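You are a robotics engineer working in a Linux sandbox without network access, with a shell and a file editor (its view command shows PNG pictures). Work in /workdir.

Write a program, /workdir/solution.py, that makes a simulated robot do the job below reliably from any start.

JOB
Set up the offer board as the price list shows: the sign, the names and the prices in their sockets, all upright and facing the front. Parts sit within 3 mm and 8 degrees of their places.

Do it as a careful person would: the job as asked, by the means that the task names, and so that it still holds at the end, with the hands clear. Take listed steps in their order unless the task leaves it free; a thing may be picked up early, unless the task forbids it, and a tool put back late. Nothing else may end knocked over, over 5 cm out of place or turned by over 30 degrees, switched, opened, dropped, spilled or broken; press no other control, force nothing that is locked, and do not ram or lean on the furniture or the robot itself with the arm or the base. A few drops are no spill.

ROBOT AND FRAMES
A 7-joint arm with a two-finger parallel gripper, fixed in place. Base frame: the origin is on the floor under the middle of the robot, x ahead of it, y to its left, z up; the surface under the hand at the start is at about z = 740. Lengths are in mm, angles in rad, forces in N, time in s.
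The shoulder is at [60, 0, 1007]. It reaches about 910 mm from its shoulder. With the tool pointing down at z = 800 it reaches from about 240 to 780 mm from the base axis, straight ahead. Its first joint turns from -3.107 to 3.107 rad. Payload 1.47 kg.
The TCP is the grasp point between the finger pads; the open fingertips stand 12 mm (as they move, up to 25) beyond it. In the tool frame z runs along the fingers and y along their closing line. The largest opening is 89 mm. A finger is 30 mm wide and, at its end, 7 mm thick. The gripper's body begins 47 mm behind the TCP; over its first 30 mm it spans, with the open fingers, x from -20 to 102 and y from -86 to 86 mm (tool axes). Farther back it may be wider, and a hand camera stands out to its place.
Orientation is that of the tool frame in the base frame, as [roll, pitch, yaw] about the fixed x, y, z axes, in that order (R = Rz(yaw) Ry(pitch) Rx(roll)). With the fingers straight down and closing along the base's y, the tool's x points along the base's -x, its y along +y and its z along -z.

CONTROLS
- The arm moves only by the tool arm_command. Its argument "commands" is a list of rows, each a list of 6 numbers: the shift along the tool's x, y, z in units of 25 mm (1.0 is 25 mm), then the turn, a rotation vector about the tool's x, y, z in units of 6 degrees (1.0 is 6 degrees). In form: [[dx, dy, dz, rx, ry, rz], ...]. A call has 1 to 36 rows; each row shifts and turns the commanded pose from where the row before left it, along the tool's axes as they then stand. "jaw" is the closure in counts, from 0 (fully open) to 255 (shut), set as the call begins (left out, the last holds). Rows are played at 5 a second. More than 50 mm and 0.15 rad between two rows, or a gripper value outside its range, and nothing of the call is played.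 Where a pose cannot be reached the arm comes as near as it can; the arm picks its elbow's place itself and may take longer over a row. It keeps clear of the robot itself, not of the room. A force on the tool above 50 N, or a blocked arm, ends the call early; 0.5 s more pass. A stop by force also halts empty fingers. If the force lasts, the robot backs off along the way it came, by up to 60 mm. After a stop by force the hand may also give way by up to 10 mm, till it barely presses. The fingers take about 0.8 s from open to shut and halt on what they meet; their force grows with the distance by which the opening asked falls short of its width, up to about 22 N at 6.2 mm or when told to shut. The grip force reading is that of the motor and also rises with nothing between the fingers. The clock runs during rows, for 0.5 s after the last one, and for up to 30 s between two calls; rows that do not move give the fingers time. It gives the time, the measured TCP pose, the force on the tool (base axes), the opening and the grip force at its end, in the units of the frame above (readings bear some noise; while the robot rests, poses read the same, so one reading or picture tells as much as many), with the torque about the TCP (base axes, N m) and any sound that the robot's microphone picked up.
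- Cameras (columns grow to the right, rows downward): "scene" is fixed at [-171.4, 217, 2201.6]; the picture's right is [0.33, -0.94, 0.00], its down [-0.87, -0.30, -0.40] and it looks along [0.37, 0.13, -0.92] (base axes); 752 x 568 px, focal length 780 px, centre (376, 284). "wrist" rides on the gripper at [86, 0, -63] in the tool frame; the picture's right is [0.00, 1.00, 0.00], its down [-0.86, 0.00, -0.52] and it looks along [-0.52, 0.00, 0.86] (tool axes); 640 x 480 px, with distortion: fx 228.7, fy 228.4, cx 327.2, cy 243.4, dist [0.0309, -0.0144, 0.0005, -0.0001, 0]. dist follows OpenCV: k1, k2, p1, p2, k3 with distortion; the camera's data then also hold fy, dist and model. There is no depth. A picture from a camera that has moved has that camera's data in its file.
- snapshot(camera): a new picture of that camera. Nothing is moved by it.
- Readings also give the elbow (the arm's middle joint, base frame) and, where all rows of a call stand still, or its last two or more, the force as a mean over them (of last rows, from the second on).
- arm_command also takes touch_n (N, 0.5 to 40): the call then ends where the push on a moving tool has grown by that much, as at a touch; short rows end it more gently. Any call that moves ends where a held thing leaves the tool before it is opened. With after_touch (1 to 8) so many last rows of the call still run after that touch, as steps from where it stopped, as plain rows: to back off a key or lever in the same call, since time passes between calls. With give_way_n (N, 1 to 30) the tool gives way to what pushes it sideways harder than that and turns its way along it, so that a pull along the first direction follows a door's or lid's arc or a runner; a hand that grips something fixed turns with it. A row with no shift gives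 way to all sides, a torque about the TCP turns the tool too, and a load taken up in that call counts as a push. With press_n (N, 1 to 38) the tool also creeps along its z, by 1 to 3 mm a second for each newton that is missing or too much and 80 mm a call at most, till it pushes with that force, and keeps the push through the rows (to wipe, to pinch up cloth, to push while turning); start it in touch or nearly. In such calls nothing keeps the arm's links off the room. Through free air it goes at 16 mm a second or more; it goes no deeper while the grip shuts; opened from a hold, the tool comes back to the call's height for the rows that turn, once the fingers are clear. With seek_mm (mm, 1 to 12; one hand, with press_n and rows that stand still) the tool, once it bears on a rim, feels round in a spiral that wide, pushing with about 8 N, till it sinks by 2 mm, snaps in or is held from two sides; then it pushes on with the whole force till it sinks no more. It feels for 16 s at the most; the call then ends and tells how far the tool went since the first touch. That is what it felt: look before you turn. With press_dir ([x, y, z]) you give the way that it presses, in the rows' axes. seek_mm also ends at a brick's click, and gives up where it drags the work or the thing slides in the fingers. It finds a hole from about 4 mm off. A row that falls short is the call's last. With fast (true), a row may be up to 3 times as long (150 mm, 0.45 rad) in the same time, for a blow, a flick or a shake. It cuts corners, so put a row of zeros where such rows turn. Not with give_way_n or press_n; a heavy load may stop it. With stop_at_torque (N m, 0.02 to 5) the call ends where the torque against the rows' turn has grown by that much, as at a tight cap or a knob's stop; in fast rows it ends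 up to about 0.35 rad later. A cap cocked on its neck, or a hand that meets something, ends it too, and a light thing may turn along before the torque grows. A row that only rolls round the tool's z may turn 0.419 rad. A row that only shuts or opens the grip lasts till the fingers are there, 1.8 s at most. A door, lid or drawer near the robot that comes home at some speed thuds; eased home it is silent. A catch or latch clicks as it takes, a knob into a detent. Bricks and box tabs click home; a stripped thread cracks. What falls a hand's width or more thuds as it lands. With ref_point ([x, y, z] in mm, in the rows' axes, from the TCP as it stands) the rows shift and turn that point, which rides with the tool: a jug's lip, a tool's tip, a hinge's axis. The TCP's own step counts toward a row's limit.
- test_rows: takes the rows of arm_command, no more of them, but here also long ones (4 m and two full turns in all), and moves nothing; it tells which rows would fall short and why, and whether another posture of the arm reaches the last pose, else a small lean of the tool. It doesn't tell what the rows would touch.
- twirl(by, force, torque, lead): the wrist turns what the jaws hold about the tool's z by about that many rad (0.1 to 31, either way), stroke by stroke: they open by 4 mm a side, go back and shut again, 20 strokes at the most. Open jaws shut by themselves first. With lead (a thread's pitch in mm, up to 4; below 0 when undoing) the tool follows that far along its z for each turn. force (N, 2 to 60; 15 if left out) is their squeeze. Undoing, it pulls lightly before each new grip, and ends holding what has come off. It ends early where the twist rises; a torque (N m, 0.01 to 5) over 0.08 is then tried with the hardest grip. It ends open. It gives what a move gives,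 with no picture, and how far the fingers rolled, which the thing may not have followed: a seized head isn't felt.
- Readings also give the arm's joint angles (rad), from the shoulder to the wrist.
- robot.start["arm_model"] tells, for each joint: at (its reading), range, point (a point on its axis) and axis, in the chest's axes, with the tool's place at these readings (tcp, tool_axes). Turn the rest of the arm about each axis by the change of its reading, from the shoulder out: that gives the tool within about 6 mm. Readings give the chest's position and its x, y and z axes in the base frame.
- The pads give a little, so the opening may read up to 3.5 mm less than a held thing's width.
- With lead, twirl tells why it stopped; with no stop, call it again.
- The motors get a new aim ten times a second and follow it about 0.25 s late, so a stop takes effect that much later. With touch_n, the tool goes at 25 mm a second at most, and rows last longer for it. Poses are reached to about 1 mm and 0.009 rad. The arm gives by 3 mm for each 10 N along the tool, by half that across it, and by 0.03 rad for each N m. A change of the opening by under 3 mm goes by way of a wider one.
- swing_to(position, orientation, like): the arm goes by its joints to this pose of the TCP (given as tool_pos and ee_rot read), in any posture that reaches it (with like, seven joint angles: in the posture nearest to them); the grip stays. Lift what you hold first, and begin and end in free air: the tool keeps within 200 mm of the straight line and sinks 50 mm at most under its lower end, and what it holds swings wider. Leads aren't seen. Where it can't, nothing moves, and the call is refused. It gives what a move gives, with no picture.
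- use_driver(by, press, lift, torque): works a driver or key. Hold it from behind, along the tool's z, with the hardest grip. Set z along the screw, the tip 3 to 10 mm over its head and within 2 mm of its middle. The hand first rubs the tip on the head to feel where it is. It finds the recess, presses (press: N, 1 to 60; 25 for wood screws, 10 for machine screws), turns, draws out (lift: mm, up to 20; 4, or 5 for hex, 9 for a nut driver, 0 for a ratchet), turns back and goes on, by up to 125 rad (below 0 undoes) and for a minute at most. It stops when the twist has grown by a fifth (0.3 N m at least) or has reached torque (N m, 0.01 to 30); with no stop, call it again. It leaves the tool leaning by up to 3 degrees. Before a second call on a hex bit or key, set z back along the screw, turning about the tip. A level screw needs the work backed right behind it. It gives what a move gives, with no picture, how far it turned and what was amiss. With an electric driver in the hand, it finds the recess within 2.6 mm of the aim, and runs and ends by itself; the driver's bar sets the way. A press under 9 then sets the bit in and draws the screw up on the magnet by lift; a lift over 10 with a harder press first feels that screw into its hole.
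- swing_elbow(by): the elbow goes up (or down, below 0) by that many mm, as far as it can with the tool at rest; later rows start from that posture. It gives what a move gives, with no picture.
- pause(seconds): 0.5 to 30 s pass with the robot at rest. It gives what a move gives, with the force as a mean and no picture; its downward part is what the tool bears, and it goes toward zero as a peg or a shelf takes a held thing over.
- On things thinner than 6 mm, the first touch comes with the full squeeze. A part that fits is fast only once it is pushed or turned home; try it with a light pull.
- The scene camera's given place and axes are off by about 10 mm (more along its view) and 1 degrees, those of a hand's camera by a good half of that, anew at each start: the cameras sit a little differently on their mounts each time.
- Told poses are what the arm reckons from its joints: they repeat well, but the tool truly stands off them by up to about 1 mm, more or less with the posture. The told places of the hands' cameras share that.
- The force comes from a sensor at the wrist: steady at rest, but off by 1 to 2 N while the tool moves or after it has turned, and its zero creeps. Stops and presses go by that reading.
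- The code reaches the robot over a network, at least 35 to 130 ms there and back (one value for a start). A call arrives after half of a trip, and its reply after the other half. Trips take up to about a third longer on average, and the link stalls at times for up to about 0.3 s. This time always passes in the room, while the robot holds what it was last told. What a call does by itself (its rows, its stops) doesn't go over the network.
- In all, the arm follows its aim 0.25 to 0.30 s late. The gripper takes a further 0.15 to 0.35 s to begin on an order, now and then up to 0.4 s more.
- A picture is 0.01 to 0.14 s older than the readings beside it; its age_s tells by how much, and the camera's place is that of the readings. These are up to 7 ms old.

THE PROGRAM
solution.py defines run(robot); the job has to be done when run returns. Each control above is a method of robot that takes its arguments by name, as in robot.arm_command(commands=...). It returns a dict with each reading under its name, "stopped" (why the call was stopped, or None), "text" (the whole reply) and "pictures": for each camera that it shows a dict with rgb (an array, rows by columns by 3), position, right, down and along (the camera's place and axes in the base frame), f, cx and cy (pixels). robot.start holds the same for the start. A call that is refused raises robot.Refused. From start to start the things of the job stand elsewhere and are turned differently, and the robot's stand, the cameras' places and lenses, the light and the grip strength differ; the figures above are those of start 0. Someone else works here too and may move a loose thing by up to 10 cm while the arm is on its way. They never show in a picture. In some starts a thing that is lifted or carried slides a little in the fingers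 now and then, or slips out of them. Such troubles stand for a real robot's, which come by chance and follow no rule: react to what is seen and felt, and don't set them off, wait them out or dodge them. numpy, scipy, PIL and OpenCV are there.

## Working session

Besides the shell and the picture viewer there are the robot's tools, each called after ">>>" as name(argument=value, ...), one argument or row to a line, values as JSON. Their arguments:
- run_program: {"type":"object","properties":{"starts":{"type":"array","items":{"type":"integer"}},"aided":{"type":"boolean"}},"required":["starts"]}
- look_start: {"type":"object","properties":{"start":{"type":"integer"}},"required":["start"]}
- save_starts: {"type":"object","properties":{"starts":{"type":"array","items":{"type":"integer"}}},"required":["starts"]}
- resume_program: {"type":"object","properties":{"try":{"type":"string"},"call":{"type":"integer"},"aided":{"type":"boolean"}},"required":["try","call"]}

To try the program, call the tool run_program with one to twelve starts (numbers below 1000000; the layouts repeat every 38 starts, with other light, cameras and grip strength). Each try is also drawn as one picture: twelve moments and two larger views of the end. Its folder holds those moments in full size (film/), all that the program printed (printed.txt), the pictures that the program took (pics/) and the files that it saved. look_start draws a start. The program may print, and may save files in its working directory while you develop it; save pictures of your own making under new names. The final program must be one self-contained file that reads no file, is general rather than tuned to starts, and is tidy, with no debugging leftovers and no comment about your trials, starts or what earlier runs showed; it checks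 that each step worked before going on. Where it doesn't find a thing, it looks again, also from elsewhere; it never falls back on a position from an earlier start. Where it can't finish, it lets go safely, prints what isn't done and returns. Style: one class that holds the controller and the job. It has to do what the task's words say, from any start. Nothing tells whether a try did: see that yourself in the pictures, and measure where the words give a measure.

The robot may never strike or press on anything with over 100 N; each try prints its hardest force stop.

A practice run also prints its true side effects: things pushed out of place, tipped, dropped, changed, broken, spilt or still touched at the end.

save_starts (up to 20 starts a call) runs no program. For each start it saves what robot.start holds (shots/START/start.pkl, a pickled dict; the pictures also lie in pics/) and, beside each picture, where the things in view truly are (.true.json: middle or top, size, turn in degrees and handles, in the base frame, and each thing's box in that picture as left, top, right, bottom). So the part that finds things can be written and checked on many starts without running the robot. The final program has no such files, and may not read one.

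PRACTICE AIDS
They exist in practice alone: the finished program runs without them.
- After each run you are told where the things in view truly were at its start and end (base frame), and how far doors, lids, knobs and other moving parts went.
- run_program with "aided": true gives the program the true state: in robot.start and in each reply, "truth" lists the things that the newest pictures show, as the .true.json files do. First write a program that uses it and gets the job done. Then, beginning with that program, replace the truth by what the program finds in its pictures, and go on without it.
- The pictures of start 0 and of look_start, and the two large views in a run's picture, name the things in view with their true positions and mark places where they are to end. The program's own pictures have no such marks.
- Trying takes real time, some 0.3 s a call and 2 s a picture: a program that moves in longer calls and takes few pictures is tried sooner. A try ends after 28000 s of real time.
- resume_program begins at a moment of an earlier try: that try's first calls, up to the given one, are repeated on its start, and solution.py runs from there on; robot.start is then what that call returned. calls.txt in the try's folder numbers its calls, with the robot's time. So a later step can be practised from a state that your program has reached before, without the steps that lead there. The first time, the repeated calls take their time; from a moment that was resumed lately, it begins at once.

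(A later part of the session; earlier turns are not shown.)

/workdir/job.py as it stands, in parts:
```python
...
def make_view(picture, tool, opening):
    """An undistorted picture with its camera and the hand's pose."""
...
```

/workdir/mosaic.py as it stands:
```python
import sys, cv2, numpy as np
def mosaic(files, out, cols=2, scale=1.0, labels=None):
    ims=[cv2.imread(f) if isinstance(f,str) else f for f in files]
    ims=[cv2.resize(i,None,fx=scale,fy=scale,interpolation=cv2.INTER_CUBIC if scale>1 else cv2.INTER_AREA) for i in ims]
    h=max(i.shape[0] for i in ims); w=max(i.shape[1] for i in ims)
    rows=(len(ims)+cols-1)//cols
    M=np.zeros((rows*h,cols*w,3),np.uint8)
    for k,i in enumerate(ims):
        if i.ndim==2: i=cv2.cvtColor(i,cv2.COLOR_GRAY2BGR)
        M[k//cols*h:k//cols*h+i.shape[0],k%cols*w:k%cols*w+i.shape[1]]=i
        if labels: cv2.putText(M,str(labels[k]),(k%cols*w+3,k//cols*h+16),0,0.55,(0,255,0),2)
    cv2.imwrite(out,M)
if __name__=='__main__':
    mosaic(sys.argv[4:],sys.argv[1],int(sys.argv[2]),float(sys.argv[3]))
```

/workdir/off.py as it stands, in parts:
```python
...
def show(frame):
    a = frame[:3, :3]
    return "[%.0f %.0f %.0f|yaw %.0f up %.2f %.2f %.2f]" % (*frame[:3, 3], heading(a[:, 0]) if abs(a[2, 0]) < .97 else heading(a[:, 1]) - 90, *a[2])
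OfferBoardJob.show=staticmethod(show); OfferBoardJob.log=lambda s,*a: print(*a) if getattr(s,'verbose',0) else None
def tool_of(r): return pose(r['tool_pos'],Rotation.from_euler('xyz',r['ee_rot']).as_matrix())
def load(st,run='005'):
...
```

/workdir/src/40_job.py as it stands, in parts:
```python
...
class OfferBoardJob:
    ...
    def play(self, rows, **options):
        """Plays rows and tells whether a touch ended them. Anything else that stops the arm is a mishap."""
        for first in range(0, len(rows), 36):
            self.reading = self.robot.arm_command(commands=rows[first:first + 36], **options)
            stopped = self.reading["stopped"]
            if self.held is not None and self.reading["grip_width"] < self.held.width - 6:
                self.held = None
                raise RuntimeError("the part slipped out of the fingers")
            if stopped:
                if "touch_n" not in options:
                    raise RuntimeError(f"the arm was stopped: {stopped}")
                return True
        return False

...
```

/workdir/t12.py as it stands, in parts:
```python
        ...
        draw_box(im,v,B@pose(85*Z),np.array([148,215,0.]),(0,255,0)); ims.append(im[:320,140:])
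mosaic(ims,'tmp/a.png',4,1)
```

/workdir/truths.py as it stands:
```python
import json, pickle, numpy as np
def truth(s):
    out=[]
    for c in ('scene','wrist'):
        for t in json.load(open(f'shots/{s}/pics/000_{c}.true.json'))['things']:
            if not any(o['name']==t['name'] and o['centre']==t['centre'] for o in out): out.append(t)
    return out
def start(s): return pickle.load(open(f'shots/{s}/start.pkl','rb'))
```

>>> run_program(
  starts=[0,3,13,14],
  aided=true,
)

```text
start 0: the program ran to its end; ended at 57 s after 36 calls; force stops 0; side effects: none; picture: runs/007_start0/film.png
truly, at the start (base frame, mm): offer board middle [414.0, 400.0, 798.0], turned -45.0 degrees; offer sign middle [264.0, 646.0, 772.0], turned -45.0 degrees; soy sauce name block middle [245.0, 561.0, 762.0], turned 66.0 degrees; number seven block middle [416.0, 138.0, 758.0], turned 18.0 degrees; number nine block middle [275.0, 241.0, 758.0], turned 101.0 degrees; number five block middle [382.0, 220.0, 758.0], turned 97.0 degrees; oyster sauce name block middle [190.0, 337.0, 758.0], turned -47.0 degrees; number five block middle [811.0, 73.0, 758.0], turned -56.0 degrees; number eight block middle [693.0, 459.0, 758.0], turned -178.0 degrees; number zero block middle [350.0, 175.0, 758.0], turned 150.0 degrees; sugar name block middle [349.0, 662.0, 758.0], turned -23.0 degrees; number three block middle [607.0, 422.0, 758.0], turned -156.0 degrees; number six block middle [501.0, 268.0, 758.0], turned 53.0 degrees; number zero block middle [702.0, -38.0, 758.0], turned 78.0 degrees; number two block middle [530.0, 127.0, 762.0], turned -64.0 degrees; number one block middle [618.0, 132.0, 762.0], turned -44.0 degrees
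truly, at the end (base frame, mm): offer board middle [414.0, 400.0, 798.0], turned -45.0 degrees; offer sign middle [264.0, 646.0, 772.0], turned -45.0 degrees; soy sauce name block middle [245.0, 561.0, 762.0], turned 66.0 degrees; number seven block middle [416.0, 138.0, 758.0], turned 18.0 degrees; number nine block middle [275.0, 241.0, 758.0], turned 101.0 degrees; number five block middle [382.0, 220.0, 758.0], turned 97.0 degrees; oyster sauce name block middle [190.0, 337.0, 758.0], turned -47.0 degrees; number five block middle [811.0, 73.0, 758.0], turned -56.0 degrees; number eight block middle [693.0, 459.0, 758.0], turned -178.0 degrees; number zero block middle [350.0, 175.0, 758.0], turned 150.0 degrees; sugar name block middle [349.0, 662.0, 758.0], turned -23.0 degrees; number three block middle [607.0, 422.0, 758.0], turned -156.0 degrees; number six block middle [501.0, 268.0, 758.0], turned 53.0 degrees; number zero block middle [702.0, -38.0, 758.0], turned 78.0 degrees; name tray middle [187.0, 569.0, 746.0], turned -45.0 degrees; vinegar name block middle [129.0, 553.0, 762.0], turned -51.0 degrees
tion=Rotation.from_matrix(goal[:3, :3]).as_euler("xyz").tolist(),
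                                       ^^^^^^^^^^^^^^^^^^^^^^^^^^^^^^^^^^^^^^^^^^^^^^^^^^^^^^^^^^^^^^^^^^^^^^^^
                                       like=np.clip(self.inverse(goal[None])[0][0], low, high).tolist())
                                       ^^^^^^^^^^^^^^^^^^^^^^^^^^^^^^^^^^^^^^^^^^^^^^^^^^^^^^^^^^^^^^^^^
  File "solution.py", line 1525, in call
    r = getattr(s.r, name)(**k)
           ~~~~~~~~~~~~^^
Refused: it found no way there; nothing moved

cpu 10 s, robot 57 s, 12 pictures

start 3: the program ran to its end; ended at 208 s after 122 calls; force stops 0; side effects: ob digit4 is still touched; picture: runs/007_start3/film.png
truly, at the start (base frame, mm): offer board middle [414.0, 400.0, 798.0], turned -45.0 degrees; offer sign middle [220.0, 619.0, 772.0], turned 103.0 degrees; soy sauce name block middle [226.0, 348.0, 758.0], turned -106.0 degrees; number seven block middle [446.0, 567.0, 758.0], turned 63.0 degrees; number nine block middle [322.0, 210.0, 758.0], turned 159.0 degrees; number five block middle [594.0, 16.0, 762.0], turned -41.0 degrees; oyster sauce name block middle [69.0, 432.0, 758.0], turned -72.0 degrees; number five block middle [237.0, 270.0, 758.0], turned -47.0 degrees; number eight block middle [603.0, 360.0, 758.0], turned 137.0 degrees; number zero block middle [479.0, 38.0, 758.0], turned -87.0 degrees; sugar name block middle [313.0, 696.0, 758.0], turned 126.0 degrees; number three block middle [292.0, 253.0, 758.0], turned 8.0 degrees; number six block middle [342.0, 287.0, 758.0], turned -29.0 degrees; number zero block middle [393.0, 145.0, 758.0], turned 9.0 degrees; number two block middle [516.0, 127.0, 762.0], turned -65.0 degrees; number tray middle [583.0, 152.0, 746.0], turned -45.0 degrees
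truly, at the end (base frame, mm): offer board middle [414.0, 400.0, 798.0], turned -45.0 degrees; offer sign middle [220.0, 619.0, 772.0], turned 103.0 degrees; soy sauce name block middle [226.0, 348.0, 758.0], turned -106.0 degrees; number seven block middle [446.0, 567.0, 758.0], turned 63.0 degrees; number nine block middle [322.0, 210.0, 758.0], turned 159.0 degrees; number five block middle [594.0, 16.0, 762.0], turned -41.0 degrees; oyster sauce name block middle [69.0, 432.0, 758.0], turned -72.0 degrees; number five block middle [237.0, 270.0, 758.0], turned -47.0 degrees; number zero block middle [479.0, 38.0, 758.0], turned -87.0 degrees; sugar name block middle [304.0, 395.0, 767.0], turned -45.0 degrees; number three block middle [365.0, 334.0, 767.0], turned -45.0 degrees; number six block middle [400.0, 298.0, 824.0], turned -45.0 degrees; number zero block middle [393.0, 145.0, 758.0], turned 9.0 degrees; number two block middle [516.0, 127.0, 762.0], turned -65.0 degrees; number tray middle [583.0, 152.0, 746.0], turned -45.0 degrees; number one block middle [605.0, 131.0, 762.0], turned -45.0 degrees
'6': the part does not go into its socket
 1502, in run
    self.serve(socket)
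    ~~~~~~~~~~^^^^^^^^
  File "solution.py", line 1484, in serve
    self.insert(socket)
    ~~~~~~~~~~~^^^^^^^^
  File "solution.py", line 1460, in insert
    raise RuntimeError("the part does not go into its socket")
RuntimeError: the part does not go into its socket

During handling of the above exception, another exception occurred:

Traceback (most recent call last):
  File "solution.py", line 1544, in run
    OfferBoardJob(spy).run()
    ~~~~~~~~~~~~~~~~~~~~~~^^
  File "solution.py", line 1506, in run
    self.recover()
    ~~~~~~~~~~~~^^
  File "solution.py", line 1491, in recover
    raise RuntimeError("still holding")
RuntimeError: still holding

cpu 13 s, robot 208 s, 30 pictures

start 13: the program ran to its end; ended at 138 s after 88 calls; force stops 0; side effects: ob digit5 is still touched; picture: runs/007_start13/film.png
truly, at the start (base frame, mm): offer board middle [389.0, 434.0, 798.0], turned -43.0 degrees; offer sign middle [228.0, 681.0, 772.0], turned -45.0 degrees; soy sauce name block middle [156.0, 654.0, 762.0], turned -24.0 degrees; number seven block middle [479.0, 33.0, 758.0], turned -85.0 degrees; number nine block middle [616.0, -53.0, 758.0], turned 155.0 degrees; number five block middle [324.0, 187.0, 758.0], turned -163.0 degrees; oyster sauce name block middle [57.0, 442.0, 749.0], turned 110.0 degrees; number five block middle [258.0, 358.0, 758.0], turned -111.0 degrees; number eight block middle [448.0, 97.0, 758.0], turned -171.0 degrees; number zero block middle [577.0, 105.0, 762.0], turned 66.0 degrees; sugar name block middle [182.0, 403.0, 758.0], turned 148.0 degrees; number three block middle [677.0, 403.0, 758.0], turned -63.0 degrees; number six block middle [335.0, 288.0, 758.0], turned 119.0 degrees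; number zero block middle [695.0, 108.0, 758.0], turned 164.0 degrees; number two block middle [481.0, 163.0, 762.0], turned -65.0 degrees; number one block middle [569.0, 166.0, 762.0], turned -45.0 degrees
truly, at the end (base frame, mm): offer board middle [389.0, 434.0, 798.0], turned -43.0 degrees; offer sign middle [228.0, 681.0, 772.0], turned -45.0 degrees; soy sauce name block middle [156.0, 654.0, 762.0], turned -24.0 degrees; number seven block middle [479.0, 33.0, 758.0], turned -85.0 degrees; number nine block middle [616.0, -53.0, 758.0], turned 155.0 degrees; number five block middle [324.0, 187.0, 758.0], turned -163.0 degrees; oyster sauce name block middle [57.0, 442.0, 749.0], turned 110.0 degrees; number five block middle [258.0, 358.0, 758.0], turned -111.0 degrees; number eight block middle [448.0, 97.0, 758.0], turned -171.0 degrees; number zero block middle [577.0, 105.0, 762.0], turned 66.0 degrees; sugar name block middle [280.0, 426.0, 767.0], turned -43.0 degrees; number three block middle [343.0, 368.0, 824.0], turned -43.0 degrees; number six block middle [335.0, 288.0, 758.0], turned 119.0 degrees; number zero block middle [695.0, 108.0, 758.0], turned 164.0 degrees; number two block middle [481.0, 163.0, 762.0], turned -65.0 degrees; number tray middle [548.0, 187.0, 746.0], turned -45.0 degrees
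'3': the part does not go into its socket
 1502, in run
    self.serve(socket)
    ~~~~~~~~~~^^^^^^^^
  File "solution.py", line 1484, in serve
    self.insert(socket)
    ~~~~~~~~~~~^^^^^^^^
  File "solution.py", line 1460, in insert
    raise RuntimeError("the part does not go into its socket")
RuntimeError: the part does not go into its socket

During handling of the above exception, another exception occurred:

Traceback (most recent call last):
  File "solution.py", line 1544, in run
    OfferBoardJob(spy).run()
    ~~~~~~~~~~~~~~~~~~~~~~^^
  File "solution.py", line 1506, in run
    self.recover()
    ~~~~~~~~~~~~^^
  File "solution.py", line 1491, in recover
    raise RuntimeError("still holding")
RuntimeError: still holding

cpu 11 s, robot 138 s, 23 pictures

start 14: the program ran to its end; ended at 423 s after 235 calls; force stops 0; side effects: ob digit10 is still touched; picture: runs/007_start14/film.png
truly, at the start (base frame, mm): offer board middle [334.0, 420.0, 798.0], turned -46.0 degrees; offer sign middle [193.0, 646.0, 772.0], turned -45.0 degrees; soy sauce name block middle [142.0, 350.0, 758.0], turned -163.0 degrees; number seven block middle [260.0, 212.0, 758.0], turned 133.0 degrees; number nine block middle [585.0, 288.0, 758.0], turned -169.0 degrees; number five block middle [535.0, 45.0, 762.0], turned 37.0 degrees; oyster sauce name block middle [231.0, 280.0, 758.0], turned 21.0 degrees; number five block middle [633.0, 17.0, 758.0], turned 61.0 degrees; number eight block middle [571.0, 83.0, 762.0], turned -94.0 degrees; number zero block middle [359.0, 214.0, 749.0], turned -135.0 degrees; sugar name block middle [88.0, 655.0, 762.0], turned -131.0 degrees; number three block middle [386.0, 70.0, 758.0], turned 172.0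 degrees; number six block middle [487.0, -6.0, 758.0], turned 141.0 degrees; number zero block middle [524.0, -84.0, 758.0], turned -106.0 degrees; number two block middle [445.0, 127.0, 762.0], turned -65.0 degrees; number one block middle [534.0, 131.0, 762.0], turned -45.0 degrees
truly, at the end (base frame, mm): offer board middle [334.0, 420.0, 798.0], turned -46.0 degrees; offer sign middle [193.0, 646.0, 772.0], turned -45.0 degrees; soy sauce name block middle [142.0, 350.0, 758.0], turned -163.0 degrees; number seven block middle [260.0, 212.0, 758.0], turned 133.0 degrees; number nine block middle [585.0, 288.0, 758.0], turned -169.0 degrees; number five block middle [322.0, 398.0, 936.0], turned -46.0 degrees; oyster sauce name block middle [266.0, 457.0, 799.0], turned -46.0 degrees; number five block middle [633.0, 17.0, 758.0], turned 61.0 degrees; number eight block middle [571.0, 83.0, 762.0], turned -94.0 degrees; number zero block middle [349.0, 288.0, 767.0], turned -45.0 degrees; sugar name block middle [225.0, 416.0, 767.0], turned -46.0 degrees; number three block middle [285.0, 354.0, 767.0], turned -46.0 degrees; number six block middle [321.0, 317.0, 767.0], turned -45.0 degrees; number zero block middle [524.0, -84.0, 758.0], turned -106.0 degrees; name tray middle [117.0, 569.0, 746.0], turned -45.0 degrees; vinegar name block middle [58.0, 553.0, 762.0], turned -51.0 degrees
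'5': the part could not be lined up with its socket
serve
    self.insert(socket)
    ~~~~~~~~~~~^^^^^^^^
  File "solution.py", line 1454, in insert
    seat = self.line_up(socket)
  File "solution.py", line 1435, in line_up
    raise RuntimeError("the part could not be lined up with its socket")
RuntimeError: the part could not be lined up with its socket

During handling of the above exception, another exception occurred:

Traceback (most recent call last):
  File "solution.py", line 1544, in run
    OfferBoardJob(spy).run()
    ~~~~~~~~~~~~~~~~~~~~~~^^
  File "solution.py", line 1506, in run
    self.recover()
    ~~~~~~~~~~~~^^
  File "solution.py", line 1491, in recover
    raise RuntimeError("still holding")
RuntimeError: still holding

cpu 24 s, robot 423 s, 56 pictures
```

```bash
cd /workdir; wc -l src/*; echo; grep -v "  new\|  gone" runs/007_start0/log.txt | head -30 | cut -c1-220; echo; grep -v "  new\|  gone" runs/007_start13/log.txt | tail -75 | head -52| cut -c1-200
```

```text
   53 src/00_head.py
   28 src/02_glyphs.py
  141 src/10_geo.py
  185 src/20_img.py
   66 src/22_board.py
  131 src/24_parts.py
   84 src/26_furn.py
   39 src/30_grips.py
  785 src/40_job.py
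 1512 total

-- picture 1 call 3 t 4.9
-- picture 2 call 5 t 7.7
-- picture 3 call 7 t 9.6
-- picture 4 call 9 t 11.6
-- picture 5 call 11 t 13.4
furniture ['[375 780 741|yaw -35 up 0.00 -0.01 1.00]', '[928 293 740|yaw 135 up 0.00 0.00 1.00]'] 2
-- picture 6 call 14 t 19.4
-- picture 7 call 17 t 25.7
-- picture 8 call 20 t 30.6
-- picture 9 call 23 t 34.3
calibrate 6 0.13 [  0.9  -2.  -10.9   1.5  -1.1  -6.9]
furniture ['[369 773 742|yaw -35 up 0.01 0.00 1.00]', '[941 293 741|yaw 135 up 0.00 0.00 1.00]'] 2
examine name [189 336 759|yaw -47 up -0.00 -0.00 1.00] 1
-- picture 10 call 26 t 42.3
  board 0.98 135 [-0.   0.7 -0.4 -0.   0.1 -0. ]
examine name [128 552 763|yaw -50 up 0.00 -0.00 1.00] 1
-- picture 11 call 29 t 46.1
examine name [348 661 759|yaw -23 up 0.00 0.00 1.00] 1
-- picture 12 call 32 t 50.7
  board 0.89 108 [ 0.7 -0.4  0.  -0.2 -0.1 -0. ]
serve 0 SUGAR [349 662 758|yaw -23 up -0.00 -0.00 1.00]
SHORT row 10, 11 (row 10: the arm is stretched; short by 7.0 mm and 0.035 rad; another posture of the arm reaches the last pose)
swing fallback [115.  30.] 16
Traceback (most recent call last):
  File "solution.py", line 1544, in run
    OfferBoardJob(spy).run()
    ~~~~~~~~~~~~~~~~~~~~~~^^
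  File "solution.py", line 1502, in run
    self.serve(socket)
    ~~~~~~~~~~^^^^^^^^

-- picture 13 call 40 t 72.6
  board 0.78 72 [-0.1  0.1  0.4  0.1 -0.  -0.1]
  hold 0.91 47 [ 0.3  0.1  0.5  0.  -0.3 -0.1]
  line up [-0.7 -0.5 -0.4  0.  -0.1 -0. ]
  lowered -0.4 stopped in row 9: the force on the tool changed by as much as was asked; the commanded pose now lies on the row's line, as far along as the tool got [-0.5, -0.1, 0.2]
serve 1 3 [676 403 759|yaw -61 up 0.00 0.00 1.00]
-- picture 14 call 48 t 87.6
  board 0.96 46 [ 0.1 -1.7  0.3  0.  -0.   0. ]
move [677 402 758|yaw -63 up 0.00 -0.00 1.00] [675 401 784|yaw 27 up 0.17 0.00 -0.98] opening 34 to 1 [340 365 793|yaw 47 up 0.17 0.00 -0.98] grip [ 0.  -2.6 25.6]
picked 25.8 26.0
-- picture 15 call 56 t 101.7
  board 0.97 238 [ 0.7 -0.   0.3 -0.  -0.   0.1]
  hold 0.89 40 [ 0.1 -1.1 -0.9  0.3  0.1 -0. ]
  line up [-18.    1.9 106.3   0.   -0.2  -0.2]
-- picture 16 call 58 t 104.1
  board 0.98 117 [-0.2 -0.1  0.2 -0.  -0.1  0. ]
  hold 0.97 40 [-0.3 -0.5 -1.4 -1.   0.  -0. ]
  line up [-0.3 -0.4 -1.1 -0.1  0.7 -0.2]
  lowered 4.1 stopped in row 7: the force on the tool changed by as much as was asked; the commanded pose now lies on the row's line, as far along as the tool got [-0.2, -0.2, 0.3]
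-- picture 17 call 64 t 110.7
  board 0.97 238 [-0.1  0.2  0.4  0.1 -0.   0. ]
  hold 0.8 40 [ 0.1  0.9  2.5  0.8  0.2 -0. ]
  line up [-21.8  -0.8 110.4   0.1  -0.6  -0.2]
-- picture 18 call 66 t 113.1
  board 0.99 115 [-0.1 -0.1  0.3  0.  -0.   0. ]
  hold 0.95 40 [ 0.  -0.6 -2.3 -0.8 -0.  -0.1]
  line up [ 0.7  0.3 -2.3 -0.1  0.8  0.2]
  lowered 3.7 stopped in row 7: the force on the tool changed by as much as was asked; the commanded pose now lies on the row's line, as far along as the tool got [-0.5, -0.6, 0.5]
-- picture 19 call 72 t 119.6
  board 0.96 216 [ 0.3  0.1  0.4  0.1 -0.  -0. ]
  hold 0.81 40 [ 0.4  0.2  1.9  0.7  0.1 -0.1]
  line up [-20.   -0.9 109.8  -0.   -0.6  -0.3]
-- picture 20 call 74 t 122.1
  board 0.98 115 [-0.2  0.1  0.6  0.  -0.1 -0. ]
  hold 0.99 40 [-0.3  0.  -1.5 -0.9 -0.  -0. ]
  line up [ 0.3  0.9 -1.5 -0.2  0.8  0.2]
  lowered 4.5 stopped in row 7: the force on the tool changed by as much as was asked; the commanded pose now lies on the row's line, as far along as the tool got [0.0, -0.2, 0.6]
-- picture 21 call 80 t 128.6
  board 0.96 238 [ 0.2 -0.1  0.3  0.  -0.   0. ]
  hold 0.74 40 [0.3 1.  2.7 0.4 0.2 0. ]
  line up [-23.1  -1.2 110.9  -0.   -0.3  -0.1]
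-- picture 22 call 82 t 131.0
  board 0.97 93 [-0.1  0.   0.5 -0.  -0.1 -0. ]
  hold 0.92 40 [-0.3 -1.3 -2.5 -0.2 -0.1 -0. ]
  line up [ 3.   0.3 -3.3 -0.   0.4 -0.1]
-- picture 23 call 84 t 132.4
  board 0.98 117 [-0.   0.1  0.5  0.  -0.   0. ]
  hold 0.99 40 [ 0.2 -0.2 -0.7  0.  -0.   0. ]
  line up [-0.2 -0.1 -0.4  0.1 -0.3 -0.1]
  lowered 4.3 stopped in row 7: the force on the tool changed by as much as was asked; the commanded pose now lies on the row's line, as far along as the tool got [-0.3, -0.3, 0.7]
MISHAP the part does not go into its socket
Traceback (most recent call last):
```

```bash
cd /workdir && cat >> off.py <<'E'
def replay_views(run):
    st,calls=pickle.load(open(f'/workdir/runs/{run}/calls.pkl','rb')); r=st; V=[None]
    for i,(name,k,rep) in enumerate(calls):
        if 'tool_pos' in rep: r=rep
        if name=='snapshot':
            p=dict(list(rep['pictures'].values())[0]); p['rgb']=cv2.imdecode(p['rgb'],1)
            v=make_view(p,tool_of(r),r['grip_width']); v.truth=rep.get('truth'); v.call=i+1; v.reading=r; V.append(v)
    return st,calls,V
def gam(v,g=.75): return (255*(v.rgb[...,::-1]/255.)**g).astype(np.uint8)
E
cat > pv.py <<'E'
from off import *
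run=sys.argv[1]; st,calls,V=replay_views(run); ks=[int(a) for a in sys.argv[2:]]
mosaic([gam(V[k]) for k in ks],'tmp/a.png',min(3,len(ks)) if len(ks)!=4 else 2,1.0 if len(ks)>4 or len(ks)==3 else 1.3,ks)
E
python pv.py 007_start13 12 13 14 15 16 17; python - <<'E'
from off import *
st,calls,V=replay_views('007_start13')
for k in (15,16,17,18):
    print(k,show(V[k].tool),[(t['name'],t['centre'],t['yaw'],t['tilt']) for t in V[k].truth if 'three' in t['name'] or 'board' in t['name']])
for i in range(57,62): print(calls[i][0],{a:b for a,b in calls[i][1].items() if a!='commands'},calls[i][2].get('tool_pos'),[(t['centre']) for t in calls[i][2].get('truth',[]) if 'three' in t['name']])
print(calls[59][2]['text'])
E
```

```text
15 [339 366 918|yaw 47 up 0.17 0.00 -0.99] [('offer board', [389.0, 434.0, 798.0], -43.0, 0), ('number three block', [341.0, 369.0, 892.0], -43.0, 0)]
16 [342 365 810|yaw 47 up 0.17 0.00 -0.99] [('offer board', [389.0, 434.0, 798.0], -43.0, 0), ('number three block', [344.0, 368.0, 784.0], -44.0, 0)]
17 [342 366 922|yaw 47 up 0.18 0.01 -0.98] [('offer board', [389.0, 434.0, 798.0], -43.0, 0), ('number three block', [344.0, 368.0, 896.0], -44.0, 1)]
18 [340 365 809|yaw 47 up 0.17 0.01 -0.99] [('offer board', [389.0, 434.0, 798.0], -43.0, 0), ('number three block', [342.0, 367.0, 783.0], -43.0, 0)]
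snapshot {'camera': 'wrist'} None [[344.0, 368.0, 784.0]]
arm_command {} [340.9, 365.2, 811.5] [[343.0, 368.0, 786.0]]
arm_command {'touch_n': 5} [341.1, 364.9, 799.5] [[344.0, 368.0, 774.0]]
arm_command {} [341.0, 364.7, 809.1] [[343.0, 367.0, 783.0]]
test_rows {} None [[343.0, 367.0, 783.0]]
time: 107.2
tool_pos: [341.1, 364.9, 799.5]
ee_rot: [3.136, -0.187, 0.823]
ft_force: [-0.2, -0.2, 0.3]
torque: [0.0, 0.01, 0.01]
grip_width: 25.8
finger_force: 28.3
joint angles: [0.642, 0.183, 0.26, 2.44, -0.195, 0.344, 0.25]
elbow: [134.8, 73.1, 1286.0]
joints allow a turn about the tool's z of: [2.967, -4.014]
chest position: [-0.1, 0.1, 1007.2]
chest axes: [[1.0, 0.0, 0.0], [0.0, 1.0, 0.0], [0.0, 0.0, 1.0]]
stopped in row 7: the force on the tool changed by as much as was asked; the commanded pose now lies on the row's line, as far along as the tool got
```

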